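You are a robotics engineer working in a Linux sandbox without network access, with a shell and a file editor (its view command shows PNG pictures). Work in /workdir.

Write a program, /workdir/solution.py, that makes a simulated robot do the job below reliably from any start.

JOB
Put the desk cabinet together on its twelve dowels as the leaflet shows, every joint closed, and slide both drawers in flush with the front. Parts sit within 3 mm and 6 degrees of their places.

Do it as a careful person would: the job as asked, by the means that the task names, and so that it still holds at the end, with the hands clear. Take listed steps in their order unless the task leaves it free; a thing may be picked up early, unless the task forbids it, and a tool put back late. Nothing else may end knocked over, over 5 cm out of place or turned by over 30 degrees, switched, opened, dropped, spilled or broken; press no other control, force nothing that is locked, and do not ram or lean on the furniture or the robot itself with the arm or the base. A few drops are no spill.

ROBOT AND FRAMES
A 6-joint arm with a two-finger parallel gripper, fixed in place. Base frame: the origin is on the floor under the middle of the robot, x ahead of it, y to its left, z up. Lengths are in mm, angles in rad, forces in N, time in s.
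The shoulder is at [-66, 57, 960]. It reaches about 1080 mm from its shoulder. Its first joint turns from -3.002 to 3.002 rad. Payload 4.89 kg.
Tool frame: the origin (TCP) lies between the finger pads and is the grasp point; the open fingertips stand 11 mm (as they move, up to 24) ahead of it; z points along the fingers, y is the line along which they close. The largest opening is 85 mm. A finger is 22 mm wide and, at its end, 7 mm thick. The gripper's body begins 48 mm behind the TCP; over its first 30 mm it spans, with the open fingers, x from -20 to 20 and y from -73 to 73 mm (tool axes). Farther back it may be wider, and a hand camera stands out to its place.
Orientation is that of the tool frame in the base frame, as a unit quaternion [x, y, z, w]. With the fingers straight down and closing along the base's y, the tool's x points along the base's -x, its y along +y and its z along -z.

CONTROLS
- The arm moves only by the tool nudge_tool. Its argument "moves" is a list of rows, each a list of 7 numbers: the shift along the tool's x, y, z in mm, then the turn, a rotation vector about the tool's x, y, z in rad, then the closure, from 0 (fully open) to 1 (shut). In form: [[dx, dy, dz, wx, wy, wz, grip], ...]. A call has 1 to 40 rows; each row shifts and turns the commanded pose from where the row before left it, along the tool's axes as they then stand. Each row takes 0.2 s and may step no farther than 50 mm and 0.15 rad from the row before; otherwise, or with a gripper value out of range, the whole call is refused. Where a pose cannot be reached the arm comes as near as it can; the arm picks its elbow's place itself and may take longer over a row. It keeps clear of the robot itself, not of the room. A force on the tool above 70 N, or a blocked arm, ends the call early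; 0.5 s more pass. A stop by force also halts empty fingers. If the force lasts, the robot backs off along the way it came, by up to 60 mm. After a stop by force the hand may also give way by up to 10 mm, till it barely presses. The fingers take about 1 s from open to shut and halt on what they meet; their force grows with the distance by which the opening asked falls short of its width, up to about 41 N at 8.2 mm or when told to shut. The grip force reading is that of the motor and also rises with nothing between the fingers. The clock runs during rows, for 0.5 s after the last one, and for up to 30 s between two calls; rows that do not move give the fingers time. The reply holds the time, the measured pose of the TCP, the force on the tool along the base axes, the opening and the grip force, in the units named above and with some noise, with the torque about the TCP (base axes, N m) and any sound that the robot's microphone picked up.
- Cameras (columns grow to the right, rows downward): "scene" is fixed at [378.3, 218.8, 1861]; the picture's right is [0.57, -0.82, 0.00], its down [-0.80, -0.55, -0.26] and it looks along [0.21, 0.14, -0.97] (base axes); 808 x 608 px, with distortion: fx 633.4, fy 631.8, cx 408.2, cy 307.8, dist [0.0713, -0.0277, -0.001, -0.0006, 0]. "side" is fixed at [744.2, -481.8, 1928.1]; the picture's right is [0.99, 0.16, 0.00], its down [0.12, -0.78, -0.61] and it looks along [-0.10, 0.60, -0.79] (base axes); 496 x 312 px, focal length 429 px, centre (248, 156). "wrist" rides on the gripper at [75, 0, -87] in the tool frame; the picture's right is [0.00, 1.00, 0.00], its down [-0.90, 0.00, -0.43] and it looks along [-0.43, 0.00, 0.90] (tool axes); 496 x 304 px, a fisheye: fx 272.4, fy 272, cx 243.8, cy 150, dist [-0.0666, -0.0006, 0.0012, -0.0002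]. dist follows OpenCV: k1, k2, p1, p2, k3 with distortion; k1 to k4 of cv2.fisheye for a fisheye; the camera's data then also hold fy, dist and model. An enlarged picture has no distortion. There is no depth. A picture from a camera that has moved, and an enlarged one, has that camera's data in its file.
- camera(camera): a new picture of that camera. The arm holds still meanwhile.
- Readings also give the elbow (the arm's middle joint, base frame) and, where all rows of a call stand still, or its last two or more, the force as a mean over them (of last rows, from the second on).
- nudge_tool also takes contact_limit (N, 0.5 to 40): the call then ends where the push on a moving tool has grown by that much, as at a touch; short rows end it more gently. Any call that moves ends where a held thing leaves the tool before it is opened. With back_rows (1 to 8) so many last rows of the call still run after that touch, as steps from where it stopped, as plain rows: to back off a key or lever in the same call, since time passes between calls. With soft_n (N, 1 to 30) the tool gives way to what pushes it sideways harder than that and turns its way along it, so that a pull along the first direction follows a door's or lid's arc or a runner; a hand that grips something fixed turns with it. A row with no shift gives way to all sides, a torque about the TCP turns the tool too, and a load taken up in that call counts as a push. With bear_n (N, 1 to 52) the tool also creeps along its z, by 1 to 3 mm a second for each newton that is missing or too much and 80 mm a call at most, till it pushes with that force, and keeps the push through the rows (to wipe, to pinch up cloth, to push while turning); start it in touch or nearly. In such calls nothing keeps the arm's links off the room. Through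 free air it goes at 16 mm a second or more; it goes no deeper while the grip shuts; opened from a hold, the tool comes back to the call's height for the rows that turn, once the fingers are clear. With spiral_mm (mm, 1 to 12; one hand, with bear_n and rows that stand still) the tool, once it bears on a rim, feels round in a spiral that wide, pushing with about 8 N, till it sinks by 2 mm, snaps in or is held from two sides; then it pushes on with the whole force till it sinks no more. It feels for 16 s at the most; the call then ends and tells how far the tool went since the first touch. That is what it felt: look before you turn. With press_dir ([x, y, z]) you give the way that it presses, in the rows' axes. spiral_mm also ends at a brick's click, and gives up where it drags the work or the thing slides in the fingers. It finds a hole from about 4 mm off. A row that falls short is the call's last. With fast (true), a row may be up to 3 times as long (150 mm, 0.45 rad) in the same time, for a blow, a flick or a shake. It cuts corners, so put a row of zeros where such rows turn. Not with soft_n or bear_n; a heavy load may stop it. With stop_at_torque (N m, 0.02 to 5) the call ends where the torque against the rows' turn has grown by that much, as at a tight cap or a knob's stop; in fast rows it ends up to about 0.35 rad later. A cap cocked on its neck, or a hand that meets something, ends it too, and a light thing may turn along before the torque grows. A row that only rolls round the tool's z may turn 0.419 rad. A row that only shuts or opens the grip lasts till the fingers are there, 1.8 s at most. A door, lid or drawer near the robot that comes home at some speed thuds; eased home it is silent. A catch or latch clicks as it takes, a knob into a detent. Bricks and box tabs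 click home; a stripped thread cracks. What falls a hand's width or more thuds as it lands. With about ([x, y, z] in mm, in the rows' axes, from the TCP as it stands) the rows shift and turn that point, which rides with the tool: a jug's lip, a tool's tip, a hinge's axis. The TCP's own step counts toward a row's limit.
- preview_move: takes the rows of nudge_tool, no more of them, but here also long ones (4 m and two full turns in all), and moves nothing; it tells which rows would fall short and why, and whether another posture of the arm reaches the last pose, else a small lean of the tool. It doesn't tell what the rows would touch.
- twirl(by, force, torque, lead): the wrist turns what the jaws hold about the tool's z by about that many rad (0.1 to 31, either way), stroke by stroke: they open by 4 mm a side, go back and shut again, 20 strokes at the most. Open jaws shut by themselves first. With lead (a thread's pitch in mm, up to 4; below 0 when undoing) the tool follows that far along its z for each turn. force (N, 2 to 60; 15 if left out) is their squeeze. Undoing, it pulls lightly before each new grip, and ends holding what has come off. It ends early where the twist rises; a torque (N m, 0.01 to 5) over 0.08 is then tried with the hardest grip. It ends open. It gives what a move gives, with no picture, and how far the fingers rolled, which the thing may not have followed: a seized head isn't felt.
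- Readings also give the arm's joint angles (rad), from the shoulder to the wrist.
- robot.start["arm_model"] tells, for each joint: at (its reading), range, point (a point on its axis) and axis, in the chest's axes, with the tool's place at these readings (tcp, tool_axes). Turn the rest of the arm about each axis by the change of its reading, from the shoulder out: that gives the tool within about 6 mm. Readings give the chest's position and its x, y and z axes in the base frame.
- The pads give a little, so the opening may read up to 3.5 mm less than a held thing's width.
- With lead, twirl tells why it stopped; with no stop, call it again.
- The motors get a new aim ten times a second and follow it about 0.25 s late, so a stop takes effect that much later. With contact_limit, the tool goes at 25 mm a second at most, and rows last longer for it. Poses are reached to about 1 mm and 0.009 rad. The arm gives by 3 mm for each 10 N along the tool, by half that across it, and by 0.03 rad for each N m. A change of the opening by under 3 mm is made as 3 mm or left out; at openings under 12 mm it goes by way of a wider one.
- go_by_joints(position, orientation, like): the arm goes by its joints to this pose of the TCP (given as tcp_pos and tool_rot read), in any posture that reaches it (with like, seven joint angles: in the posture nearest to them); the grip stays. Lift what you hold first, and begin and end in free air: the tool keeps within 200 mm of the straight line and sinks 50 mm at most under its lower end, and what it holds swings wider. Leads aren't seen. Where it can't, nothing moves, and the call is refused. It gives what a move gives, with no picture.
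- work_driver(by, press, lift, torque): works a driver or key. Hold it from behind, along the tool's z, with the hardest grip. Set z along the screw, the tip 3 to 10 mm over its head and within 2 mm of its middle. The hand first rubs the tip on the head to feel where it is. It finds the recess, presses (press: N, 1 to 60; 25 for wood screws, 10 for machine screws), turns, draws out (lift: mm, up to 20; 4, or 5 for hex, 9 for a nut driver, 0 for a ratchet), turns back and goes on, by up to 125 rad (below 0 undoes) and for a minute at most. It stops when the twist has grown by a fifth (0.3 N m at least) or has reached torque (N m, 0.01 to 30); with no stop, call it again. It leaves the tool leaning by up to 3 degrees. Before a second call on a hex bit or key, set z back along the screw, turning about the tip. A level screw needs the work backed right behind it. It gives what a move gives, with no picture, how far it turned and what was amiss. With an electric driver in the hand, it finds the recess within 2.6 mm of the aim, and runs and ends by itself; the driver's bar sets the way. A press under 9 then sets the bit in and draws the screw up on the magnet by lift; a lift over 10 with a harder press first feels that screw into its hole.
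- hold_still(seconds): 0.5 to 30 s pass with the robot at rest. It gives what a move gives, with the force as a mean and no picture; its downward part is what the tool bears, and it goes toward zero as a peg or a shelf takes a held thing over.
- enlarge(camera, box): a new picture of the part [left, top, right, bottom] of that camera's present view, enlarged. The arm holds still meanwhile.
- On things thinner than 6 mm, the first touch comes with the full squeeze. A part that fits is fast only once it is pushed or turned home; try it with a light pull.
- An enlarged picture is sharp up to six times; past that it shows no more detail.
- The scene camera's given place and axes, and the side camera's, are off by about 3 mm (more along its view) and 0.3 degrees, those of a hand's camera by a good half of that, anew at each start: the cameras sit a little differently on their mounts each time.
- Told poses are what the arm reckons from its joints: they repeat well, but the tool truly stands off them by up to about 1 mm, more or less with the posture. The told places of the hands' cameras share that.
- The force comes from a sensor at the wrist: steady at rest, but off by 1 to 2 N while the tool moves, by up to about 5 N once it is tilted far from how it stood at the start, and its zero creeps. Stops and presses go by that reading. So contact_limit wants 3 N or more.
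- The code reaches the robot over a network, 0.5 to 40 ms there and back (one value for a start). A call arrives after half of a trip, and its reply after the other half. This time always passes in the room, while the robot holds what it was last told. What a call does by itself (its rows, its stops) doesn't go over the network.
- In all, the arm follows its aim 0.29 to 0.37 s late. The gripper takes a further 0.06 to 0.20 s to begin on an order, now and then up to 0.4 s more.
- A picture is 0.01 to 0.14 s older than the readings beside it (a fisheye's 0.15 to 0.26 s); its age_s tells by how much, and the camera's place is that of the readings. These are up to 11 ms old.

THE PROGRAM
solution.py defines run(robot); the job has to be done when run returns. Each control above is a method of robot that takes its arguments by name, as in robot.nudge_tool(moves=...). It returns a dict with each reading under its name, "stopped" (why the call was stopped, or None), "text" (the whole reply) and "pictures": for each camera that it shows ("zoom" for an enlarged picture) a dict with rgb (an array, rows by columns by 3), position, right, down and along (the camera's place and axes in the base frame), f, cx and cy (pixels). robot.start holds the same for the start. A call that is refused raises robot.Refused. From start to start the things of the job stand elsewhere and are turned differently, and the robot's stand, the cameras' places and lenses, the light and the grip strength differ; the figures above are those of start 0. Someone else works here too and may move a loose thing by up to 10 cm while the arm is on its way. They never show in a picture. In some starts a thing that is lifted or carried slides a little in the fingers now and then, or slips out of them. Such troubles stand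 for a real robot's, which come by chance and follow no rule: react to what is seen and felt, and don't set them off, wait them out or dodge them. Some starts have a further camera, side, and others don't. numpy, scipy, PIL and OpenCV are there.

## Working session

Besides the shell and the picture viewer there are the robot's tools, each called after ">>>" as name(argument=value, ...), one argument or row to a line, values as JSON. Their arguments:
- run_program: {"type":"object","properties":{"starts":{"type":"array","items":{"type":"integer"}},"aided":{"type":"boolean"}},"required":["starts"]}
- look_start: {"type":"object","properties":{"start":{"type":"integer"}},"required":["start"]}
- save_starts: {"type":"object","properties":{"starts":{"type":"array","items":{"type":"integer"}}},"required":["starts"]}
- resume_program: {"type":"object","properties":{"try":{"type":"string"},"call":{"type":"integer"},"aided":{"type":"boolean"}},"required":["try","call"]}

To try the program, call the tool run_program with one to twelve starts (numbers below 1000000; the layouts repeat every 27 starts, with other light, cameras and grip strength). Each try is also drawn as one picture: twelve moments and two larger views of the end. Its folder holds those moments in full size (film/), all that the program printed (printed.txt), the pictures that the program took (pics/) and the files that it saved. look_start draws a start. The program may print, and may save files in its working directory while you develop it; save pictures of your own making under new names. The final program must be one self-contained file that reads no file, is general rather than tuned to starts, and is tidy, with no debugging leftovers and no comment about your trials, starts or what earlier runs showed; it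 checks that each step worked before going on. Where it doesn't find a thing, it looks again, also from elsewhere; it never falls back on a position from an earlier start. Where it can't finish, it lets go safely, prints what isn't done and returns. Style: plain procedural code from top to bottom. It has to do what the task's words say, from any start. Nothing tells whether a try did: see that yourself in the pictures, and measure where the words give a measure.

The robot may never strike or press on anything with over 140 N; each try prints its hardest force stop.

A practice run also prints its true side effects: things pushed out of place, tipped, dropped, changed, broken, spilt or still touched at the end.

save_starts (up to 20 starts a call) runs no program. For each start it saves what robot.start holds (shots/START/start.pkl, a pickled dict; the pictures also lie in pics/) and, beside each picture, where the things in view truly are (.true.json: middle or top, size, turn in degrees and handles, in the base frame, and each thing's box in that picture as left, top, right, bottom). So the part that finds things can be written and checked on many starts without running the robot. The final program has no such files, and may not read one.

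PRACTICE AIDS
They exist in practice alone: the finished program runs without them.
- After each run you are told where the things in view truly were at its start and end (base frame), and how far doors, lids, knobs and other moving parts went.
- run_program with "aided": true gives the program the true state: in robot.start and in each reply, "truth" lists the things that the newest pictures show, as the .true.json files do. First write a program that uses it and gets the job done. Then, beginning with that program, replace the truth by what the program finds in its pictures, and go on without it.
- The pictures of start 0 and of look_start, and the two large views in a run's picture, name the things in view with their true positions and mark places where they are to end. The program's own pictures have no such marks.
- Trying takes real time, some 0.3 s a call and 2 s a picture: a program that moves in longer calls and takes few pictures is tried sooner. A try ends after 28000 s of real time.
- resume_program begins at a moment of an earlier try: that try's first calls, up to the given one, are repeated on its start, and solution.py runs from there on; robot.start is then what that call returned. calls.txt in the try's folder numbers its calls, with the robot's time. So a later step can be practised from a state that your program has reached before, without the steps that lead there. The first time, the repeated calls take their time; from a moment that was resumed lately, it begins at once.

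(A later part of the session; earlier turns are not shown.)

```bash
cd /workdir && sed -n 1,330p dev/e_task.py
```

```text
# ---------------------------------------------------------------- choosing a grip
# A grip has the tool's pose in the thing's frame as the fingers close (take) and from then on (hold).

STANDOFF = 55.0
LEAST_ROOM = 2.5
LIFT = shift(z=25)


def tools_round(point, axis, width, pinch):
    """The tool poses that close along the axis with the fingertips, or for a pinch the pads' lowest corner, at the point."""
    down = np.array([0, -1.0, 0] if pinch else [0, 0, -1.0])
    for y in (np.array(axis, float), -np.array(axis, float)):
        for angle in (np.arange(-6, 7) if pinch else np.arange(36)) * math.pi / 18:
            z = math.cos(angle) * down + math.sin(angle) * np.cross(y, down)
            x = np.cross(y, z)
            yield pose(point - z * fingertip(width) - 11 * pinch * np.sign(round(x @ down, 6)) * x, R=np.stack([x, y, z], 1))


def grips_of(shape, nudged=False):
    key = (id(shape), nudged)
    if key not in S["grips"]:
        S["grips"][key] = found = []
        for pinch in (False, True)[:2 - nudged]:
            for point, axis, width, cost in shape.get("pinches" if pinch else "holds", []):
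                if nudged:
                    changes = [(about(point, turn), 4 * np.linalg.norm(turn)) for turn in shape.get("nudges", [])]
                else:
                    changes = [(np.eye(4), 0)] + [(flip, 0.3) for flip in flips_of(shape)]
                found += [dict(hold=hold, take=change @ hold, width=width, open=82 if nudged else width + (12 if pinch else 17),
                               nudged=nudged, pinch=pinch, cost=cost + extra)
                          for hold in tools_round(point, axis, width, pinch) for change, extra in changes]
    return S["grips"][key]


def strain(tools):
    """How awkward these tool poses are: a lean costs most, a camera on the side away from the robot a little."""
    lean = np.arccos(np.clip(-tools[..., 2, 2], -1, 1))
    cost = 3 * lean ** 2 + 0.15 * (1 + dot(tools[..., :3, 0], outward(tools[..., :3, 3])))
    return np.where((lean < 1.1) & reachable(tools, 4), cost, np.inf)


def room(shape, T, grip, way, taking, others):
    """How much room the hand has to take a thing from T or to leave it there; way moves it from there into free air."""
    tool = T @ grip["take" if taking else "hold"]
    path = [tool, tool @ shift(z=-STANDOFF / 2), tool @ shift(z=-STANDOFF)]
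    if not reachable(np.array([tool, path[-1], way @ tool]), 4).all():
        return -1.0
    own = solids(shape, T)
    tests = [(tool, grip["width"] + 8, [] if taking and grip["nudged"] else own)]
    tests += [(P, grip["open"], own) for P in path] + [(way @ tool, grip["width"], [])]
    brush = LEAST_ROOM + 0.5 if grip["pinch"] and abs(T[2, 1]) > 0.9 else 0.0    # a pinch may brush what the thing lies on
    least = 1e3
    for P, opening, itself in tests:
        least = min(least, hand_gap(raised(P, brush), opening, others))
        if least >= LEAST_ROOM:
            least = min(least, 2 * hand_gap(P, opening, itself))
        if least < LEAST_ROOM:
            break
    return least


def round_about(thing):
    return bodies([thing]) + desk_body()


def take_costs(thing, grips):
    """What it costs to take the thing with each grip. After trouble, chance mixes them, so that another grip gets its turn."""
    mix = np.random.default_rng(S["troubles"]).random(len(grips)) * min(1.0, 0.4 * max(0, S["troubles"] - 1))
    lying = "pinches" in thing["shape"] and abs(known(thing)[2, 1]) > 0.85 and thing is not held()
    costs = np.array([np.inf if lying and not grip["pinch"] else grip["cost"] for grip in grips])
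    return costs + strain(known(thing) @ np.array([grip["take"] for grip in grips])) + mix


def plan(thing, goals, way, grips=None):
    """The best grip with which the thing can be taken from where it is to one of the goals, or None."""
    grips = grips or grips_of(thing["shape"])
    shape, T, others = whole(thing), known(thing), round_about(thing)
    costs = take_costs(thing, grips)
    grips, costs = list(itertools.compress(grips, costs < np.inf)), costs[costs < np.inf]
    if not grips:
        return None
    costs = costs[:, None] + 1.5 * strain(np.array(goals)[None] @ np.array([grip["hold"] for grip in grips])[:, None])
    best, lowest, rooms, left = None, np.inf, {}, 400
    for i, j in zip(*np.unravel_index(np.argsort(costs, axis=None), costs.shape)):
        if costs[i, j] >= lowest or left < 0:
            break
        if i not in rooms:
            rooms[i] = 7.0 if thing is held() else room(shape, T, grips[i], LIFT, True, others)
        if rooms[i] >= LEAST_ROOM:
            least = min(rooms[i], room(shape, goals[j], grips[i], way, False, others))
            left -= 30 if best else 1
            if least >= LEAST_ROOM and costs[i, j] + 0.12 * max(0, 7 - least) < lowest:
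                best, lowest = dict(grips[i], room=least), costs[i, j] + 0.12 * max(0, 7 - least)
    return best


def grips_for(thing, rest, nudged):
    """The best few grips that have room where the thing is, and with which it can be turned to this rest."""
    if thing is held():
        return [dict(thing["grip"], hold=inv(thing["seat"]), take=inv(thing["seat"]))]
    grips = [grip for grip in grips_of(thing["shape"], nudged) if (rest @ grip["hold"])[2, 2] < -0.46]
    if not grips:
        return []
    costs = take_costs(thing, grips) + np.array([3 * math.acos(-min(1.0, max(-1.0, (rest @ grip["hold"])[2, 2]))) ** 2 for grip in grips])
    shape, others = whole(thing), round_about(thing)
    fitting = (grips[k] for k in np.argsort(costs) if costs[k] < np.inf and room(shape, known(thing), grips[k], LIFT, True, others) >= LEAST_ROOM)
    return list(itertools.islice(fitting, 20))


# ---------------------------------------------------------------- choosing a place to set a thing down

def drawer_lane(bays=BAY_X):
    """The room in front of the cabinet that a drawer needs on its way in."""
    return dict(boxes=[((x - 48, -222, BASE_TOP + 2), (x + 48, FRONT_Y, 100)) for x in bays])


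def free_spots(thing, rest, taken=(), rim=15):
    """Poses on the desk in which the thing, resting in this way, has room round it, the nearest first."""
    now = known(thing)
    clearance = clearance_map(bodies([thing]) + solids(drawer_lane(), known(named("base"))) + list(taken), rim)
    box = corners(solids(whole(thing), rest))
    footprint = surface([(box.min(0) * [1, 1, 0], box.max(0) * [1, 1, 0] + UP)], 20)[::2]
    places = np.array([(x, y, S["desk"]) for x in range(200, 1000, 20) for y in range(-500, 900, 20)])
    places = places[(distance(places) > 480) & (distance(places) < 880)]
    spots = []
    for turn in np.arange(-5, 7) * math.pi / 6:
        yaw = yaw_of(now @ inv(rest)) + turn
        least = read_off(S["chart"], clearance, places[:, None] + at(pose(yaw=yaw), footprint)).min(1)
        costs = np.linalg.norm(places - now[:3, 3], axis=1) + 30 * abs(turn) + 4 * np.maximum(0, 60 - least)
        spots += [(cost, p, yaw) for cost, p in zip(costs[least > 15], places[least > 15])]
    spots.sort(key=lambda spot: spot[0])
    return [pose(p, yaw) @ rest for _, p, yaw in spots[:10] + spots[10:1200:17]]


def stations(thing, rest):
    """Where the thing can be left in this rest, as (host, pose). A panel stands only in the rack."""
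    if thing["shape"] is PANEL and abs(rest[2, 1]) < 0.5:
        rack = named("rack")
        slots = [p for p in RACK_SEATS if all(guest is thing or abs(guest["seat"][1, 3] - p[1]) > 10 for guest in guests(rack))]
        return [(rack, known(rack) @ pose(p) @ turn @ rest) for p in slots for turn in HALF_TURNS]
    return [(None, T) for T in free_spots(thing, rest)]


def plan_move(thing, rests, will_do):
    """A grip, a host and a pose for leaving the thing in one of the rests, such that will_do() holds with it there; or None."""
    now = dict(thing)
    for nudged, rest in itertools.product((False, True), rests):
        grips = grips_for(thing, rest, nudged)
        for host, T in stations(thing, rest) if grips else []:
            grip = plan(thing, [T], LIFT, grips)
            thing.update(host=None, T=T)
            fine = grip and will_do()
            thing.update(now)
            if fine:
                return grip, host, T
    return None


# ---------------------------------------------------------------- taking and leaving things

HALF_TURNS = [np.eye(4), pose(yaw=math.pi)]


def pick(thing, grip, lift=25):
    """Looks at the thing from close by and takes it. Gives False if it lies so differently that the grip will not do."""
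    def missed(why):
        """What sits in another thing may have been moved along with it, so it does not count as lost at once."""
        return Trouble("the %s %s" % (thing["name"], why)) if thing["host"] and S["troubles"] < 2 else lose(thing, why)

    dbg("pick", thing["name"], "lean %.0f" % math.degrees(math.pi - tilt_of(known(thing) @ grip["take"])), "room %.1f" % grip["room"], grip["hold"][:3, 3], "nudged" * grip["nudged"], "pinch" * grip["pinch"]) #dbg
    S["grip"] = grip["open"]
    travel(known(thing) @ grip["take"] @ shift(z=-STANDOFF))
    view = look(named(thing["host"]) if thing["host"] else thing)
    if thing["host"] and not look_in_seat(thing, view, [0.5, 0.5, 0.2, 0.004, 0.004, 0.004] if thing["shape"] is DOWEL else PLAY, None):
        raise lose(thing, "is not in the " + thing["host"])
    tool = pose_of(thing) @ grip["take"]
    if np.linalg.norm((tool @ shift(z=-STANDOFF) - S["aim"])[:3, 3]) > 12:
        return False
    if room(whole(thing), pose_of(thing), grip, shift(z=lift), True, round_about(thing)) < 1:
        return False
    move([tool @ shift(z=-STANDOFF + 10), tool @ shift(z=-30)], 25)
    if touch(tool, 5, 5) and np.linalg.norm((S["tool"] - tool)[:3, 3]) > 3:
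        raise missed("could not be reached, the fingers met something")
    try:
        set_grip(SHUT, 1)
    except Trouble:
        if not slipped():    # a thing that turns between the closing fingers is reported as a slip
            raise
        set_grip(SHUT, 1)
    dbg("  gripped", S["opening"], S["force"]) #dbg
    if not max(0.6 * grip["width"], grip["width"] - 4) < S["opening"] < grip["width"] + (12 if grip["nudged"] else 2.5):
        why = "was not gripped, the fingers closed to %.1f mm" % S["opening"]
        set_grip(grip["open"])
        raise missed(why)
    off = inv(tool) @ S["tool"]
    thing.update(T=pose_of(thing), host="hand", seat=inv(grip["hold"] @ step([off[0, 3], 0, off[2, 3], 0, turn_of(off)[1], 0])), grip=grip)
    thing["stands on"] = None
    if lift:
        move([raised(tool, lift)], 9)
    return True


def tool_for(T):
    """The tool pose that puts the held thing at T."""
    return T @ inv(held()["seat"])


def let_go(host, T):
    """Opens the fingers and backs off; the thing that they held stays at the pose T in that host, or on the desk."""
    thing = held()
    set_grip(thing["grip"]["open"], 1)
    thing.update(host=host and host["name"], T=T, seat=T)
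    move([S["aim"] @ shift(z=-32)], 16)


def best_goal(goals, way):
    """Which of the goals suits the held thing as it sits in the fingers, or None."""
    thing = held()
    grip = dict(thing["grip"], hold=inv(thing["seat"]))
    costs = strain(np.array(goals) @ grip["hold"])
    return next((k for k in np.argsort(costs) if costs[k] < np.inf and room(whole(thing), goals[k], grip, way, False, round_about(thing)) > 0), None)


def set_down(T):
    travel(tool_for(LIFT @ T))
    look_in_hand()
    move([tool_for(raised(T, 14))], 20)
    touch(tool_for(raised(T, -8)), 3.5, 2)
    let_go(None, T)


def lower_in(T, depth, force):
    """Lowers the held thing by that depth into its place at T, feeling for the way in. Gives what it still lacks."""
    tool = tool_for(T)
    caught = 2.5 if held()["shape"] is TOP else depth - 4    # the top can hang on one dowel while its other end sinks

    def lack():
        return S["tool"][2, 3] - tool[2, 3]

    for tries_left in (2, 1, 0):
        touch(raised(tool, -1.5), 5, 2.5)
        dbg("  lowered", round(lack(), 1), S["tool"][:2, 3] - tool[:2, 3]) #dbg
        if caught < lack() < depth + 2.5:
            press(min(force, 12), tool[2, 3], 3)
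        if not caught < lack() < depth + 2.5 or not tries_left:
            break
        move([S["aim"]], rest=3, bear_n=10, spiral_mm=3, press_dir=[float(v) for v in -S["aim"][2, :3]])
        tool = pose(np.r_[S["tool"][:2, 3], tool[2, 3]], R=tool[:3, :3])
        S["aim"] = raised(tool, lack())
    if 1 < lack() < depth - 3:
        press(force, tool[2, 3], 5)
    return lack()


def square_up(goals, way):
    """Stands the held panel on the desk between the loose fingers and grips it anew, as suits the goals best.

    It then sits square in the fingers, and only its place along its length is left to be seen."""
    panel, now = held(), dict(held())
    grips = [grip for grip in grips_of(PANEL) if np.allclose(grip["take"], grip["hold"]) and grip["hold"][1, 1] * panel["seat"][1, 1] > 0.5]
    for T in free_spots(panel, np.eye(4)):
        panel.update(host=None, T=T)
        grip = plan(panel, goals, way, grips)
        panel.update(now)
        if grip and best_goal([T], shift(z=45)) is not None:
            break
    else:
        raise Trouble("the %s finds no place to stand" % panel["name"])
    dbg("square up at", T[:3, 3], "lean %.0f" % math.degrees(math.pi - tilt_of(grip["hold"])), grip["hold"][:3, 3]) #dbg
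    travel(tool_for(raised(T, 45)), 0)
    if not touch(tool_for(raised(T, -16)), 3, 3):
        raise Trouble("the %s did not meet the desk" % panel["name"])
    dbg("  stands at", round(pose_of(panel)[2, 3] - T[2, 3], 1)) #dbg
    set_grip(14, 2)
    move([T @ grip["hold"]], 12, rest=1)
    panel.update(T=T, grip=grip, seat=inv(grip["hold"]))
    set_grip(SHUT, 2)
    view = wrist_view(extent(panel, 20))
    seen, score, _ = fit([view], HELD_PANEL, T, [2, 0.6, 0.2, 0.008, 0.002, 0.008], (20, 0, 0, 0, 0, 0), bodies([panel]))
    dbg("  stood anew", (inv(T) @ seen)[:3, 3], 1000 * turn_of(inv(T) @ seen), round(score, 2)) #dbg
    dbg_fit("anew", view, [(HELD_PANEL, seen)], bodies([panel])) #dbg
    if score > 0.45:
        panel["seat"] = inv(view["tool"]) @ seen
    move([raised(S["aim"], 25)], 9)


def put_in(host, way_in, turns, depth, force, beside=(), aside=0):
    """Puts the held thing into its host and lets go. Tells whether it went in.

    way_in() gives the thing's poses in the host from free air to its seat; the last leg goes down, by depth into a hole or groove.
    The host and the parts beside the seat are looked at first, from aside if the thing hides them.
    A panel that has moved in the fingers, or is held off its middle and would swing at a touch, is squared up first."""
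    thing = held()

    def best_path():
        paths = [[known(host) @ seat @ turn for seat in way_in()] for turn in turns]
        k = best_goal([path[-1] for path in paths], paths[0][0] @ inv(paths[0][-1]))
        return None if k is None else paths[k]

    sure = not (edge_on(thing) and host["shape"] is BASE and abs(at(inv(thing["seat"]), (0, 0, 12))[0]) > 6)
    for least in (0.8, 0.75, 0.65, 0.5):
        if not sure:
            path = [known(host) @ seat for seat in way_in()]
            square_up([path[-1] @ turn for turn in turns], path[0] @ inv(path[-1]))
        path = best_path()
        if path is None:
            return False
        hover = tool_for(path[0])
        if aside:
            sides = [raised(hover, 45) @ shift(30, y, 0) for y in (-aside, aside)]
            hover = tool_at(within_reach(posture(min(sides, key=lambda T: distance(T[:3, 3])))))
        travel(hover)
        sure = look_in_hand(least)
        if not sure:
            continue
        view = look(host)
        if beside:
            look_at_parts(host, beside, view)
        path = best_path()
        if path is None or np.linalg.norm(turn_of(inv(hover) @ tool_for(path[0]))) > 0.3:
            continue
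        tools = [tool_for(T) for T in path[:-1]]
        move([pose(np.r_[tools[0][:2, 3], max(hover[2, 3], tools[0][2, 3])], R=tools[0][:3, :3]), tools[0]], 25)
        passed = tools[:1] + list(itertools.takewhile(lambda T: not touch(T, 4 if T is tools[1] else 10, 5), tools[1:]))
        if len(passed) == len(tools):
            lack = lower_in(path[-1], depth, force)
            if lack > 2:
                sure = look_in_hand()
```

```bash
cd /workdir && sed -n 330,720p dev/e_task.py
```

```text
                sure = look_in_hand()
                lack = pose_of(thing)[2, 3] - path[-1][2, 3]
            if sure and lack < (3 if thing["shape"] is TOP and least > 0.5 else min(depth - 4, 12)):
                let_go(host, inv(host["T"]) @ raised(path[-1], max(0.0, lack)))
                return True
        dbg("  retreat", len(passed), len(tools)) #dbg
        for T in passed[::-1]:
            touch(T, 25, 5)
    return False


def straight_down(seat, depth):
    return [raised(seat, depth + 18), seat]


def move_thing(thing, will_do=None):
    """Leaves the thing where will_do() holds, or else in a handier rest or on the way to one. Tells whether there is a way to."""
    def to_handier_rest():
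        return plan_move(thing, rests[:-1], lambda: True)

    rests = rests_of(thing["shape"])
    rests = rests if thing is held() else rests[:rest_of(thing) + 1]
    found = (will_do and plan_move(thing, rests, will_do)) or to_handier_rest()
    if not found and len(rests) > 1 and thing is not held():
        found = plan_move(thing, rests[-1:], to_handier_rest)
    found = found or plan_move(thing, rests[-1:], lambda: True)
    if not found:
        return False
    grip, host, T = found
    dbg("move", thing["name"], "from", pose_of(thing)[:3, 3], "to", T[:3, 3], T[2, :3], host and host["name"]) #dbg
    thing.setdefault("home", pose_of(thing))
    if thing is held() or pick(thing, grip):
        if host is None:
            set_down(T)
        else:
            seat = inv(host["T"]) @ T
            if not put_in(host, lambda: straight_down(seat, RACK_DEPTH), [np.eye(4)], RACK_DEPTH, 8):
                raise Trouble("the %s did not go into the %s" % (thing["name"], host["name"]))
    return True


# ---------------------------------------------------------------- sliding the cabinet to where the work can be done

def upright_at(x):
    return named(S["places"]["upright", x])


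def upright_seat(x):
    return pose((x * 1.003, 0, BASE_TOP), QUARTER)


def cabinet_will_do(T, drawers_too, spare=0.0):
    """Whether the arm reaches all uprights and panels with the cabinet at T, and if asked, whether the drawers have their way in."""
    points = [(x, 0, 0) for x in UPRIGHT_X] + [(x, y, 0) for x in BAY_X for y in (40, -190)[:1 + drawers_too]]
    if distance(at(T, points)).max() > 888 - spare:
        return False
    leaflet = named("leaflet")
    if not drawers_too or leaflet["T"] is None:
        return True
    hand = at(T, [(x, -200, z) for x in BAY_X for z in (130, 200, 270)])
    leaflet = solids(LEAFLET, leaflet["T"])
    return gap(hand, leaflet, 70.0) > spare and gap(points_on(drawer_lane(), T, 20), leaflet) > spare + 2


def cabinet_path(will_do):
    """The poses through which the cabinet can be slid between the other things to the nearest place that will do, or None."""
    base = named("base")
    now, start, units = known(base), np.array([24, 24, 27]), np.array([15, 15, 0.125])

    def pose_at(node):
        x, y, turn = (node - start) * units
        return pose(now[:3, 3] + [x, y, 0], yaw_of(now) + turn)

    clearance = clearance_map(bodies([base]))
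    footprint = surface([((-117, -65, 0), (117, 65, 1))], 13)[::2]
    xs, ys, turns = (np.arange(-n, n + 1) * size for n, size in zip(start, units))
    places = now[:3, 3] + np.stack(np.meshgrid(xs, ys, [0], indexing="ij"), -1)
    least = np.stack([read_off(S["chart"], clearance, places + at(pose(yaw=yaw_of(now) + turn), footprint)).min(-1) for turn in turns], -1)
    free = (least >= np.clip(least[tuple(start)], 2.5, 7)) & (distance(places) > 500) & (distance(places) < 900)
    toll = np.pad(np.where(free, 1 + 10 / np.maximum(least, 1), np.inf)[1:-1, 1:-1, 1:-1], 1, constant_values=np.inf)
    hops = [np.array(hop) for hop in itertools.product((-1, 0, 1), repeat=3) if any(hop)]
    far = np.full(toll.shape, np.inf)
    far[tuple(start)] = 0
    for _, hop in itertools.product(range(50), hops):
        here, there = overlap(far.shape, hop)
        far[here] = np.minimum(far[here], far[there] + toll[here] * np.linalg.norm(hop))
    ends = np.argwhere((far < np.inf) & (least > 11))
    ends = ends[np.argsort(far[tuple(ends.T)])]
    nodes = [next((node for node in ends if will_do(pose_at(node))), None)]
    if nodes[0] is None:
        return None
    while far[tuple(nodes[-1])] > 0:
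        node = nodes[-1]
        nodes.append(node + min(hops, key=lambda hop: far[tuple(node + hop)] + toll[tuple(node)] * np.linalg.norm(hop)))
    return [pose_at(node) for node in ndimage.uniform_filter1d(np.array([start] + nodes[::-1] + nodes[:1], float), 3, 0, mode="nearest")]


def slide_cabinet(path):
    """Slides the cabinet through these poses by its middle upright, as far as the wrist can turn with it."""
    base, upright = named("base"), upright_at(0)
    path = list(itertools.takewhile(lambda T: abs(yaw_of(T @ inv(path[0]))) < 1.75, path))
    others = bodies([base])

    def goes_along(grip):
        tools = np.array(path) @ upright["seat"] @ grip["hold"]
        return strain(tools).max() < 1.5 and all(hand_gap(T, grip["open"], others) > 4 for T in tools[::2])

    grips = [grip for grip in grips_of(UPRIGHT) if grip["cost"] < 0.6 and goes_along(grip)]
    grip = grips and plan(upright, [path[-1] @ upright["seat"]], LIFT, grips)
    square = min((upright_seat(0) @ turn for turn in HALF_TURNS), key=lambda T: abs(yaw_of(T @ inv(upright["seat"]))))
    dbg("slide cabinet", path[-1][:3, 3] - path[0][:3, 3], math.degrees(yaw_of(path[-1] @ inv(path[0]))), len(path)) #dbg
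    if not grip or not pick(upright, grip, 0):
        raise Trouble("the cabinet could not be taken by its middle upright")
    try:
        seat = inv(base["T"]) @ pose_of(upright)
        move([tool_for(T @ inv(path[0]) @ base["T"] @ seat) for T in path[1:]], 6, rest=3, contact_limit=18)
        base["T"] = pose(np.r_[pose_of(upright)[:2, 3], S["desk"]], yaw_of(pose_of(upright) @ inv(seat)))
        look(base)
        move([tool_for(base["T"] @ square)], 3, rest=1)
    finally:
        let_go(base, square)


def settle_cabinet(drawers_too):
    """Slides the cabinet, if the rest of the job cannot be done where it stands."""
    base = named("base")
    for _ in range(6):
        if cabinet_will_do(known(base), drawers_too):
            return
        survey()
        path = cabinet_path(lambda T: cabinet_will_do(T, drawers_too, 14))
        if path is not None:
            slide_cabinet(path)
            continue
        loose = [thing for thing in S["things"] if not thing["host"] and (thing["shape"] is DRAWER or thing["shape"] is TOP)]
        nearest = min(loose, key=lambda thing: np.linalg.norm((known(thing) - base["T"])[:2, 3]))
        if not drawers_too or not move_thing(nearest, lambda: np.linalg.norm((nearest["T"] - base["T"])[:2, 3]) > 320):
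            return


# ---------------------------------------------------------------- getting at a thing that lies badly

def within_grasp(thing):
    return any(grips_for(thing, rest, False) for rest in rests_of(thing["shape"]))


def clear_round(thing, can_get_at):
    """Moves a neighbour that keeps the hand from the thing, until can_get_at(thing) holds. Tells whether there is one."""
    if within_grasp(thing):
        return False
    for other in sorted(neighbours(thing, "holds"), key=lambda other: np.linalg.norm((other["T"] - known(thing))[:2, 3]))[:3]:
        T, other["T"] = other["T"], None
        helps = other["name"] != thing["host"] and can_get_at(thing)
        other["T"] = T
        if helps and move_thing(other, lambda: can_get_at(thing)):
            return True
    return False


def tray_under(thing):
    """The drawer or top into which the thing has fallen beyond the fingers' grasp, or may have, if it is seen nowhere. Else None."""
    if thing["host"] or thing["shape"] is DRAWER or "holds" not in thing["shape"]:
        return None
    if thing["T"] is None:
        points, margin = thing["trail"], 0.6 * PATCH
    else:
        points, margin = middle_of(thing["shape"], thing["T"])[None], 0.0
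    trays = []
    for tray in neighbours(thing, "tips") if points is not None else []:
        box = corners(solids(tray["shape"], np.eye(4), margin))[:, :2]
        inside = at(inv(tray["T"]), points)[:, :2]
        if ((inside > box.min(0)) & (inside < box.max(0))).all(1).any() and (tray["shape"] is DRAWER or not margin):
            trays.append(tray)
    return trays[S["troubles"] % len(trays)] if trays and (thing["T"] is None or not within_grasp(thing)) else None


def tip_out(thing, tray):
    """Tips the thing out of the tray, low over a free part of the desk, and puts the tray back."""
    def just_clear(T):
        return raised(T, S["desk"] + 14 - corners(solids(tray["shape"], T))[:, 2].min())

    def tipped_poses():
        lies = [raised(just_clear(step([0, 0, 0, *turn])), -S["desk"]) for turn in tray["shape"]["tips"]]
        spots = [[T for lie in lies for T in free_spots(tray, lie, solids(tray["shape"], tray["T"], 30), rim)] for rim in (60, 15)]
        return [T for poses in spots for T in sorted(poses, key=lambda T: np.linalg.norm((T - tray["T"])[:2, 3]))]

    def tipping(T):
        back = unit(np.cross(T[:3, 2], UP)) * tilt_of(T)
        return [tool_for(just_clear(about(middle_of(tray["shape"], T), back * share) @ T)) for share in np.linspace(0.6, 0, 7)]

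    trail = thing["trail"] if thing["T"] is None else tray["T"][None, :3, 3]
    if thing["T"] is not None:
        thing.update(host=tray["name"], seat=inv(tray["T"]) @ thing["T"])
    try:
        take(tray, tipped_poses(), LIFT)
    finally:
        thing.update(host=None, T=None, meant=None, trail=trail)
    tipped = next((T for T in tipped_poses() if best_goal([T], LIFT) is not None and reachable(np.array(tipping(T))).all()), None)
    if tipped is None:
        raise Trouble("the %s cannot be tipped" % tray["name"])
    dbg("tip out", tray["name"], "at", tipped[:3, 3], "lean %.0f" % math.degrees(math.pi - tilt_of(tool_for(tipped)))) #dbg
    thing["trail"] = np.concatenate([[np.r_[middle_of(tray["shape"], tipped)[:2], S["desk"]]], trail])
    travel(tool_at(within_reach(posture(raised(tipping(tipped)[0], 30)))))
    move(tipping(tipped), 15, rest=5)
    move([tool_at(within_reach(posture(raised(S["aim"], 70))))], 15, rest=5)
    set_down(tray["T"])
    survey()


def fingers_at(point, yaw, lean):
    """The tool pose that puts the lowest corner of the shut fingers at the point."""
    return pointing_down(point, yaw, lean) @ shift(-11 if lean else 0, 0, -fingertip(0))


def contacts_for(thing, way, drag):
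    """Points from which the fingertips can come at the thing, to push it along the way or to drag it by its top.

    A thing that stands as it should is only pushed, and only where it does not topple."""
    shape, T = thing["shape"], known(thing)
    box = corners(solids(whole(thing), T))
    middle, low = middle_of(shape, T), box[:, 2].min()
    fallen = "pinches" in shape and (shape is DOWEL or tilt_of(T) > 0.1)
    points = []
    if drag and fallen:
        points += [middle, *(middle + ([8 * way] if shape is DOWEL else 0.6 * (box[np.argsort(box @ way)[::-2]] - middle)))]
    for part in [] if drag else [corners([body]) for body in solids(shape, T)]:
        across = np.cross(way, part - middle)[:, 2]
        if (fallen or part[:, 2].max() - low < 0.7 * np.ptp(box @ way)) and across.min() < 0 < across.max():
            heights = {round(max(z - 8, low), 1) for z in (part[:, 2].max(), middle[2])[:1 + fallen]}
            points += [np.r_[middle[:2], z] + way * (((part - middle) @ way).min() - 10) for z in sorted(heights, reverse=True)]
    asides = (0, -6, 6, -11, 11) if fallen else (0,)
    if shape is TOP and not drag and abs(way @ T[:3, 1]) > 0.9:    # a corner of the fingers also fits between its rails
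        points, asides = points + [at(T, (0, 0, 38.3))], (0, -25, 25, -50, 50)
    return [point + aside * np.cross(UP, way) for aside in asides for point in points]


def shove_starts(thing, way, drag):
    """The tool poses from which the shut fingers can move the thing along the way, the handiest first."""
    own, others = solids(whole(thing), known(thing)), bodies([thing])
    yaws = [bearing(known(thing)[:3, 3]) + turn for turn in sorted(np.arange(-5, 7) * math.pi / 6, key=abs)]
    yaws += [yaw_of(known(named("base"))) + k * QUARTER for k in range(4)] + [math.atan2(-way[1], -way[0])]
    inward = -np.array(UP) if drag else way
    for point, lean, yaw in itertools.product(contacts_for(thing, way, drag), (0, 0.3, 0.6, 0.9), yaws):
        tools = np.array([fingers_at(point - back * inward, yaw, lean) for back in range(0, 30, 4)])
        tool = next((tool for tool in tools[reachable(tools, 4)] if hand_gap(tool, 0, own) > (1.5 if thing["shape"] is TOP else 4)), None)
        if tool is not None and hand_gap(pose(14 * inward) @ tool, 0, own) < 0 and hand_gap(raised(tool, 5), 0, others) > LEAST_ROOM:
            yield tool


def plan_shove(thing):
    """A stroke that leaves a loose thing nearer or with more room, as (tool pose at its start, way, length, drag); or None."""
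    now, others = known(thing), bodies([thing])
    points = points_on(whole(thing), now, 8)
    clearance = clearance_map(others)

    def drawback(by):
        far, least = distance(points.mean(0) + by), read_off(S["chart"], clearance, points + by).min()
        return max(0, far - 800) + 3 * max(0, far - 940) + 1.5 * max(0, 70 - least)

    def helps(way, far):
        return drawback(way * far) < drawback(0) - 8 and all(gap(points + k * way + [0, 0, 2], others) > -1 for k in range(10, far + 10, 10))

    def has_room(tool, by, drag):
        path = [raised(tool, up) for up in (40, 20)] + [pose(k * by) @ raised(tool, -5 if drag else 5) for k in np.linspace(0, 1, 7)]
        return reachable(np.array(path), 4).all() and all(hand_gap(T, 0, others + desk_body()) > LEAST_ROOM for T in path)

    axes = list(now[:3, :3].T)
    if "pinches" in thing["shape"]:
        axes += [(known(named("base")) @ pose(yaw=k * math.pi / 6))[:3, 0] for k in range(6)]
    ways = [sign * unit(axis * [1, 1, 0]) for axis in axes if abs(axis[2]) < 0.5 for sign in (-1, 1)]
    strokes = [stroke for stroke in itertools.product(ways, thing["shape"].get("strokes", (35, 70, 110, 150))) if helps(*stroke)]
    strokes.sort(key=lambda stroke: drawback(stroke[0] * stroke[1]) + 0.1 * stroke[1])
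    for drag, (way, far) in itertools.product((False, True), strokes):
        tool = next((tool for tool in shove_starts(thing, way, drag) if has_room(tool, (far + 8) * way, drag)), None)
        if tool is not None:
            return tool, way, far, drag
    return None


def shove(thing):
    """Pushes, hooks or drags a thing that no grip fits. Tells whether there is a way to."""
    stroke = plan_shove(thing)
    if stroke is None:
        return False
    tool, way, far, drag = stroke
    dbg("shove", thing["name"], way * far, "lean %.0f" % math.degrees(math.pi - tilt_of(tool)), "drag" * drag) #dbg
    thing.setdefault("home", thing["T"])
    S["grip"] = SHUT
    travel(raised(tool, 40))
    if touch(raised(tool, -14 if drag else -2), 4, 3):
        move([raised(S["aim"], -3 if drag else 1.5)])
    touch(pose((far + 8) * way) @ S["aim"], 10, 5)
    move([pose(-6 * way) @ raised(S["aim"], 5 * drag), pose(-6 * way) @ raised(S["aim"], 40)], 10)
    lose(thing, "was shoved")
    thing["trail"] = thing["trail"] + far / 2 * way
    survey()
    return True


def slide_off(thing):
    """Slides the cabinet away from a thing that lies on the desk close beside it, if there is a way to; the step then begins anew."""
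    base, points = named("base"), points_on(thing["shape"], known(thing), 8)
    by_upright = not named("top")["host"] and any(guest["shape"] is UPRIGHT for guest in guests(base))
    if thing["host"] or not by_upright or points[:, 2].min() > S["desk"] + 10 or gap(points, solids(BASE, known(base))) > 40:
        return
    drawers_too = cabinet_will_do(base["T"], True)
    path = cabinet_path(lambda T: gap(points, solids(BASE, T)) > 55 and cabinet_will_do(T, drawers_too, 3))
    if path is not None:
        slide_cabinet(path)
        raise Trouble("the %s lay too close to the cabinet" % thing["name"])


def bring_rack(thing):
    """Moves the rack nearer, if it is far off and the thing is a panel that does not lean on it. Tells whether it did."""
    rack = named("rack")
    if thing["shape"] is not PANEL or distance(known(rack)[:3, 3]) < 850:
        return False
    if not thing["host"] and gap(points_on(PANEL, known(thing), 8), solids(RACK, rack["T"])) < 3:
        return False
    return move_thing(rack, lambda: distance(rack["T"][:3, 3]) < 800) or shove(rack)


def take(thing, goals, way):
    """Picks the thing up with a grip that suits one of the goals. One that lies badly or out of reach is moved first."""
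    def will_do():
        return plan(thing, goals, way)

    surveyed = False
    for _ in range(12):
        if overdue():
            break
        if thing is held():
            if best_goal(goals, way) is not None:
                return
            if not surveyed:
                survey()
                surveyed = True
            if not move_thing(thing, will_do):
                break
            continue
        tray = tray_under(thing)
        grip = None if tray else will_do()
        if grip:
            pick(thing, grip)
        elif tray:
            tip_out(thing, tray)
        elif not surveyed:
            survey()
            surveyed = True
        elif bring_rack(thing) or move_thing(thing, will_do) or clear_round(thing, within_grasp):
            continue
        elif thing["host"] or not (shove(thing) or clear_round(thing, plan_shove)):
            break
    slide_off(thing)
    raise Trouble("no way was found to take the %s" % thing["name"])


def pressing_poses(point, edge):
    """Tool poses that put the shut fingertips on the point, the handiest first.

    On a thin edge, told by its direction, they lie across it, so that they neither slip off nor get it between them."""
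    for lean in (0, 0.1, 0.2, 0.3, 0.45):
        if edge is None:
            yaws = [yaw_of(S["aim"]) + math.pi] * (lean == 0) + [bearing(point) + turn for turn in (0, -0.8, 0.8)]
            yield from (fingers_at(point, yaw, lean) for yaw in yaws)
        else:
            across = bearing(point) + wrap(edge + QUARTER - bearing(point), math.pi)
            yield from (pointing_down(point, across + turn, lean) @ shift(z=-fingertip(0)) for turn in (0, -0.6, 0.6))


def push_home(point, above, force, edge):
    """Feels with shut fingers for what stands about that far above the point, and presses it down. Gives how far above the point it ends."""
    options = (T for T in pressing_poses(point, edge) if reachable(raised(T, above + 20), 4))
    tool = next((T for T in options if hand_gap(raised(T, above + 8), 0, bodies()) > 3), None)
    if tool is None:
        raise Trouble("the hand finds no room to press")
    high = raised(tool, above + 12)
    if np.linalg.norm((high - S["aim"])[:3, 3]) < 45 and np.linalg.norm(turn_of(inv(high) @ S["aim"])) < 0.3:
        move([high], 20)
    else:
        travel(high, 0)
    if S["grip"] != SHUT:
        set_grip(SHUT)
    if touch(raised(tool, -4), 4, 2) and S["tool"][2, 3] > tool[2, 3] + (0.6 if edge is None else 1.2):
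        dbg("  touch", round(S["tool"][2, 3] - tool[2, 3], 2)) #dbg
        press(force, tool[2, 3] - 0.2)
    left = S["tool"][2, 3] - tool[2, 3]
    dbg("  pressed", round(left, 2)) #dbg
    move([raised(tool, max(left, 0) + 12)], 15)
    return left
```

```bash
cd /workdir && cat dev/c_motion.py
```

```text
# ---------------------------------------------------------------- the arm

S = {}          # the robot, its last readings, the commanded pose, the calibration and the things on the desk
FULL_OPENING = 85.3
SHUT = -1.0     # an opening that stands for the hardest grip
ROLL_LIMIT = 3.0
PATIENCE = 1500.0    # seconds after which a step is given up


class Trouble(Exception):
    """A step did not work out; its text tells what was seen or felt."""


def learn_arm(start):
    model = start["arm_model"]
    point, axis = np.array(model["point"]) + start["chest position"], np.array(model["axis"])
    tcp = np.array(model["tcp"]) + start["chest position"]
    side = axis[1]
    offset = (point[6] - point[5]) @ -axis[5]
    wrist = point[5] - axis[5] * offset
    links = [np.linalg.norm(np.cross(point[b] - point[a], side)) for a, b in ((1, 3), (3, 4))]
    S.update(shoulder=point[0], upper=links[0], fore=links[1], sideways=(wrist - point[0]) @ side, wrist=offset,
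             hand=np.linalg.norm(tcp - wrist), reach=sum(links) - 3)


def posture(T):
    """The arm's coordinates for tool poses: swing, the wrist's place in the arm's plane (out, up), pitch, lean, roll."""
    x, z = T[..., :3, 0], T[..., :3, 2]
    W = T[..., :3, 3] - S["hand"] * z - S["shoulder"]
    swing = np.arctan2(W[..., 1], W[..., 0]) - np.arcsin(np.minimum(1.0, S["sideways"] / np.hypot(W[..., 0], W[..., 1])))
    out, side = (np.stack([np.cos(a), np.sin(a), 0 * a], -1) for a in (swing, swing + QUARTER))
    e = unit(np.cross(z, side))
    V = W - S["wrist"] * e
    return np.stack([swing, dot(V, out), V[..., 2], np.arctan2(e[..., 2], dot(e, out)), np.arcsin(np.clip(dot(z, side), -1, 1)),
                     np.arctan2(dot(np.cross(x, e), z), -dot(e, x))], -1)


def tool_at(q):
    out, side = np.array([math.cos(q[0]), math.sin(q[0]), 0]), np.array([-math.sin(q[0]), math.cos(q[0]), 0])
    e = math.cos(q[3]) * out + math.sin(q[3]) * np.array(UP)
    z = math.sin(q[4]) * side + math.cos(q[4]) * np.cross(side, e)
    x = -math.cos(q[5]) * e - math.sin(q[5]) * np.cross(z, e)
    p = S["shoulder"] + q[1] * out + [0, 0, q[2]] + S["sideways"] * side + S["wrist"] * e + S["hand"] * z
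    return pose(p, R=np.stack([x, np.cross(z, x), z], 1))


def reachable(T, spare=0.0):
    _, out, up, pitch, lean, roll = np.moveaxis(posture(T), -1, 0)
    far = np.hypot(out, up)
    return (far > 250) & (far < S["reach"] - spare) & (pitch > -0.85) & (abs(lean) < 1.15) & (abs(roll) < ROLL_LIMIT - spare / 200)


def outward(p):
    return unit((np.asarray(p) - S["shoulder"]) * [1, 1, 0])


def distance(p):
    return np.linalg.norm((np.asarray(p) - S["shoulder"])[..., :2], axis=-1)


def bearing(p):
    return math.atan2(*outward(p)[1::-1])


def pointing_down(p, yaw, lean=0.0):
    """The tool at p with its camera on the side opposite to yaw; lean tips the fingers towards yaw."""
    return pose(p, yaw) @ pose(R=np.diag([-1.0, 1.0, -1.0])) @ step([0, 0, 0, 0, -lean, 0])


def raised(T, by):
    return shift(z=by) @ T


def fingertip(opening):
    return math.sqrt(57 ** 2 - (opening / 2 - 6) ** 2) - 33


def hand_boxes(opening):
    tip, w = fingertip(opening), opening / 2
    boxes = [((-19, -42, -98), (19, 42, -48)), ((-38, -38, -190), (38, 38, -96)), ((-56, -18, -125), (-33, 18, -81))]
    for x, y0, y1, z0, z1 in [(11, w, w + 7, tip - 38, tip), (7.5, w, w + 13.5, tip - 41, tip - 5), (15, w, w + 33, tip - 55, tip - 37),
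                              (19, min(w, 8) + w / 2, 47 + 0.7 * w, tip - 68, tip - 55), (19, min(w, 8) + w / 2, 56 + w / 2, -92, tip - 68)]:
        boxes += [((-x, y0, z0), (x, y1, z1)), ((-x, -y1, z0), (x, -y0, z1))]
    return boxes


def surface(boxes, pitch):
    points = []
    for lo, hi in boxes:
        axes = [np.linspace(a, b, int(math.ceil((b - a) / pitch)) + 1) for a, b in zip(lo, hi)]
        grid = np.stack(np.meshgrid(*axes, indexing="ij"), -1).reshape(-1, 3)
        points.append(grid[((grid == lo) | (grid == hi)).any(1)])
    return np.concatenate(points)


def gap(points, bodies, radius=0.0):
    """The least distance between the points (or balls) and the bodies."""
    least = 1e3
    low, high = points.min(0), points.max(0)
    for T, lo, hi in bodies:
        middle, half = (lo + hi) / 2, (hi - lo) / 2
        centre = at(T, middle)
        if np.linalg.norm(np.maximum(0, np.maximum(low - centre, centre - high))) - np.linalg.norm(half) - np.max(radius) < min(least, 40):
            d = np.abs((points - centre) @ T[:3, :3]) - half
            least = min(least, (np.linalg.norm(np.maximum(d, 0), axis=1) + np.minimum(d.max(1), 0) - radius).min())
    return least


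def arm_balls(T):
    q = posture(T)
    out, side = np.array([math.cos(q[0]), math.sin(q[0]), 0]), np.array([-math.sin(q[0]), math.cos(q[0]), 0])
    far = min(math.hypot(q[1], q[2]), S["reach"])
    rise = math.atan2(q[2], q[1]) + math.acos(np.clip((far ** 2 + S["upper"] ** 2 - S["fore"] ** 2) / (2 * far * S["upper"]), -1, 1))
    elbow = S["shoulder"] + S["upper"] * (math.cos(rise) * out + math.sin(rise) * np.array(UP))
    V = S["shoulder"] + q[1] * out + [0, 0, q[2]]
    W = T[:3, 3] - S["hand"] * T[:3, 2]
    chain = [elbow, V, V - 25 * side, V + S["sideways"] * side, W, W + 60 * T[:3, 2]]
    return np.concatenate([np.linspace(a, b, 8) for a, b in zip(chain, chain[1:])])


@functools.cache
def skin(opening):
    """Points on the hand and its camera."""
    boxes = hand_boxes(opening)
    return np.concatenate([surface(boxes[3:7], 4), surface(boxes[:3] + boxes[7:] + [((36, -18, -130), (99, 18, -81))], 9)])


def hand_gap(T, opening, bodies):
    """How far the hand and the wrist keep from the bodies."""
    return min(gap(at(T, skin(round(opening))), bodies), gap(arm_balls(T), bodies, 62.0))


def note(reply):
    S.update(reply=reply, tool=pose(reply["tcp_pos"], R=Rotation.from_quat(reply["tool_rot"]).as_matrix()),
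             force=np.array(reply["contact_force"], float), opening=reply["gripper_width"])
    return reply


def overdue():
    return S["reply"]["time_s"] > S["begun"] + PATIENCE


def slipped():
    return "left the tool" in (S["reply"]["stopped"] or "")


def check_hold():
    if held() and S["grip"] == SHUT and (slipped() or S["opening"] < held()["grip"]["width"] / 2):
        S.update(aim=S["tool"], adrift=True)
        raise Trouble("the %s slipped in the fingers" % held()["name"])


def rows_along(poses, stride):
    """Rows from the commanded pose through the poses. Each is rounded as the arm would, and the next makes up for it."""
    rows, here = [], S["aim"]
    closure = 1.0 if S["grip"] == SHUT else round(1 - S["grip"] / FULL_OPENING, 3)
    for goal in poses:
        origin, change = here, inv(here) @ goal
        turn = turn_of(change)
        n = max(1, math.ceil(max(np.linalg.norm(change[:3, 3]) / stride, np.linalg.norm(turn) / (0.003 * stride)) - 0.02))
        for k in range(1, n + 1):
            part = inv(here) @ origin @ step(np.r_[change[:3, 3], turn] * k / n)
            row = np.r_[np.round(part[:3, 3], 1), np.round(turn_of(part), 4)]
            here = here @ step(row)
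            rows.append(([float(v) for v in row] + [closure], here))
    return rows


def move(poses, stride=45.0, rest=0, **options):
    """Moves through the poses by at most stride mm a row, then rests for some rows. Tells whether it got there.

    Only a move with options may be stopped on the way; any other stop is trouble."""
    rows = rows_along(poses, stride)
    rows += [([0.0] * 6 + rows[-1][0][6:], rows[-1][1])] * rest
    for first in range(0, len(rows), 40):
        batch = rows[first:first + 40]
        reply = note(S["robot"].nudge_tool(moves=[row for row, _ in batch], **options))
        S["aim"] = batch[-1][1]
        dbg_move(reply, options) #dbg
        if reply["stopped"] or "bear_n" in options or "out of reach" in reply["text"]:
            S.update(aim=S["tool"], adrift=True)
        check_hold()
        if reply["stopped"] and not options:
            raise Trouble("the arm " + reply["stopped"])
        if reply["stopped"]:
            return False
    return True


def touch(goal, limit=4.0, stride=2.5):
    """Goes slowly and straight towards the goal until the tool meets something. Tells whether it did."""
    start = S["aim"]
    if move([goal], stride, contact_limit=limit):
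        return False
    if np.linalg.norm(turn_of(inv(start) @ goal)) < 0.03:
        way = unit((goal - start)[:3, 3])
        S["aim"] = pose(start[:3, 3] + way * ((S["tool"] - start)[:3, 3] @ way), R=goal[:3, :3])
    return True


def press(force, floor, stride=11.0):
    """Pushes straight down with up to that force until the tool is at the height floor, then eases off.

    The arm gives way under the load, outwards and by pitching; the aim leads by as much."""
    start, tare, aside = S["aim"], S["force"], np.zeros(3)
    out = outward(start[:3, 3])
    for _ in range(10):
        push, level = S["force"] - tare, S["tool"][2, 3]
        load = max(0.0, level - S["aim"][2, 3] + min(0.5 * (force - push[2]), stride))
        aside += 0.1 * push * [1, 1, 0]
        lead = Rotation.from_rotvec(0.0009 * load * np.cross(UP, out)).as_matrix()
        move([pose(np.r_[start[:2, 3], level - load] + aside - 0.13 * load * out, R=lead @ start[:3, :3])], stride / 4, rest=2)
        dbg("       press", round(S["tool"][2, 3] - floor, 2), S["force"] - tare) #dbg
        if S["tool"][2, 3] < floor or (S["force"][2] - tare[2] > 0.9 * force - 1 and level - S["tool"][2, 3] < 0.2):
            break
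    move([raised(start, S["tool"][2, 3] - start[2, 3])], 10)


def set_grip(opening, rest=0):
    S["grip"] = opening
    move([S["aim"]], rest=rest)


def anchor(T):
    """Commands the pose outright, so that the commanded pose is known again after a stop. T is where the tool is, in free air."""
    try:
        note(S["robot"].go_by_joints(position=[float(v) for v in T[:3, 3]], like=S["reply"]["joint angles"],
                                     orientation=[float(v) for v in Rotation.from_matrix(T[:3, :3]).as_quat()]))
        S.update(aim=T, adrift=False)
    except S["robot"].Refused:
        dbg("anchor refused") #dbg
        S["aim"] = S["tool"]
    check_hold()


def within_reach(q):
    q = q.copy()
    q[1] = min(q[1], math.sqrt((S["reach"] - 0.5) ** 2 - q[2] ** 2))
    return q


def route(start, goal, height, radius):
    """Poses from start to goal: up to the height, round within the radius, and down. Gives the three legs."""
    ends = [posture(start), posture(goal)]
    near = abs(ends[0][0] - ends[1][0]) < 0.12 and abs(ends[0][5] - ends[1][5]) < 0.5
    stations = []
    for T, q in zip((start, goal), ends):
        above = within_reach(q + [0, 0, max(0.0, height - T[2, 3]), 0, 0, 0])
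        inward = 0.0 if near else max(0.0, distance(tool_at(above)[:3, 3]) - radius)
        stations.append([q, above, above - [0, inward, 0, 0, 0, 0]])
    stations = stations[0] + stations[1][::-1]
    legs = []
    for k, (a, b) in enumerate(zip(stations, stations[1:])):
        n = math.ceil(np.max(np.abs(b - a) / [0.045, 40, 40, 0.09, 0.09, 0.125]) - 0.02)
        legs.append([])
        for i in range(1, n + 1):
            q = a + (b - a) * i / n
            if k in (0, 4):
                q[1] = max(a[1], b[1])
            if k == 2:
                q[2] += max(0.0, height - tool_at(q)[2, 3])
            legs[k].append(tool_at(within_reach(q)))
    return legs[0], legs[1] + legs[2] + legs[3], legs[4] + [goal]


# ---------------------------------------------------------------- taking pictures

def wrist_view(points):
    """An enlarged wrist picture that holds the points."""
    lens = S["lens"]
    Q = at(inv(S["tool"] @ S["eye"]), points)
    q = np.clip(Q[:, :2] / np.maximum(Q[:, 2:], 10), [-0.95, -0.95], [0.95, 0.62])
    middle, half = (q.min(0) + q.max(0)) / 2, max(0.152, (q.max(0) - q.min(0)).max() / 2 + 0.02)
    middle[1] = np.clip(middle[1], -0.55, 0.5)
    ends = middle + [[-half, 0], [half, 0]]
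    r = np.linalg.norm(ends, axis=1, keepdims=True) + 1e-9
    angle = np.arctan(r)
    uv = ends / r * angle * (1 + lens["dist"][0] * angle ** 2) * lens["f"] + [lens["cx"], lens["cy"]]
    height, width = lens["rgb"].shape[:2]
    box = np.clip([uv[0, 0], uv[:, 1].min() - 5, uv[1, 0], uv[:, 1].max() + 5], 0, [width, height] * 2)
    picture = S["robot"].enlarge(camera="wrist", box=[int(round(v)) for v in box])["pictures"]["zoom"]
    view = as_view(picture, S["mount"])
    view["tool"] = view["T"] @ inv(S["mount"]) @ inv(S["eye"])
    view["hand"] = solids(dict(boxes=hand_boxes(S["opening"])), view["tool"], 1.0)
    view["rgb"] = picture["rgb"] #dbg
    return view


def scene_view(points=None):
    """The scene camera's picture, or an enlarged part of it that holds the points."""
    if points is None:
        picture = S["robot"].camera(camera="scene")["pictures"]["scene"]
    else:
        uv = project(S["overview"], points)
        middle, half = (uv.min(0) + uv.max(0)) / 2, np.maximum((uv.max(0) - uv.min(0)) / 2 + 6, [68, 51])
        height, width = S["overview"]["img"].shape[:2]
        box = np.clip(np.r_[middle - half, middle + half], [0, 0, 20, 20], [width - 20, height - 20, width, height])
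        picture = S["robot"].enlarge(camera="scene", box=[int(v) for v in box])["pictures"]["zoom"]
    view = as_view(picture)
    view["T"] = S["scene_error"] @ view["T"]
    view["rgb"] = picture["rgb"] #dbg
    return view


def viewpoint(point, yaw, lean, far):
    """The tool pose from which the wrist camera sees the point well ahead of the fingers, from that far."""
    T = pointing_down((0, 0, 0), yaw, lean)
    T[:3, 3] = point - at(T, S["eye"][:3, 3] + far * np.array([-0.28, 0, 0.96]))
    return tool_at(within_reach(posture(T)))
```

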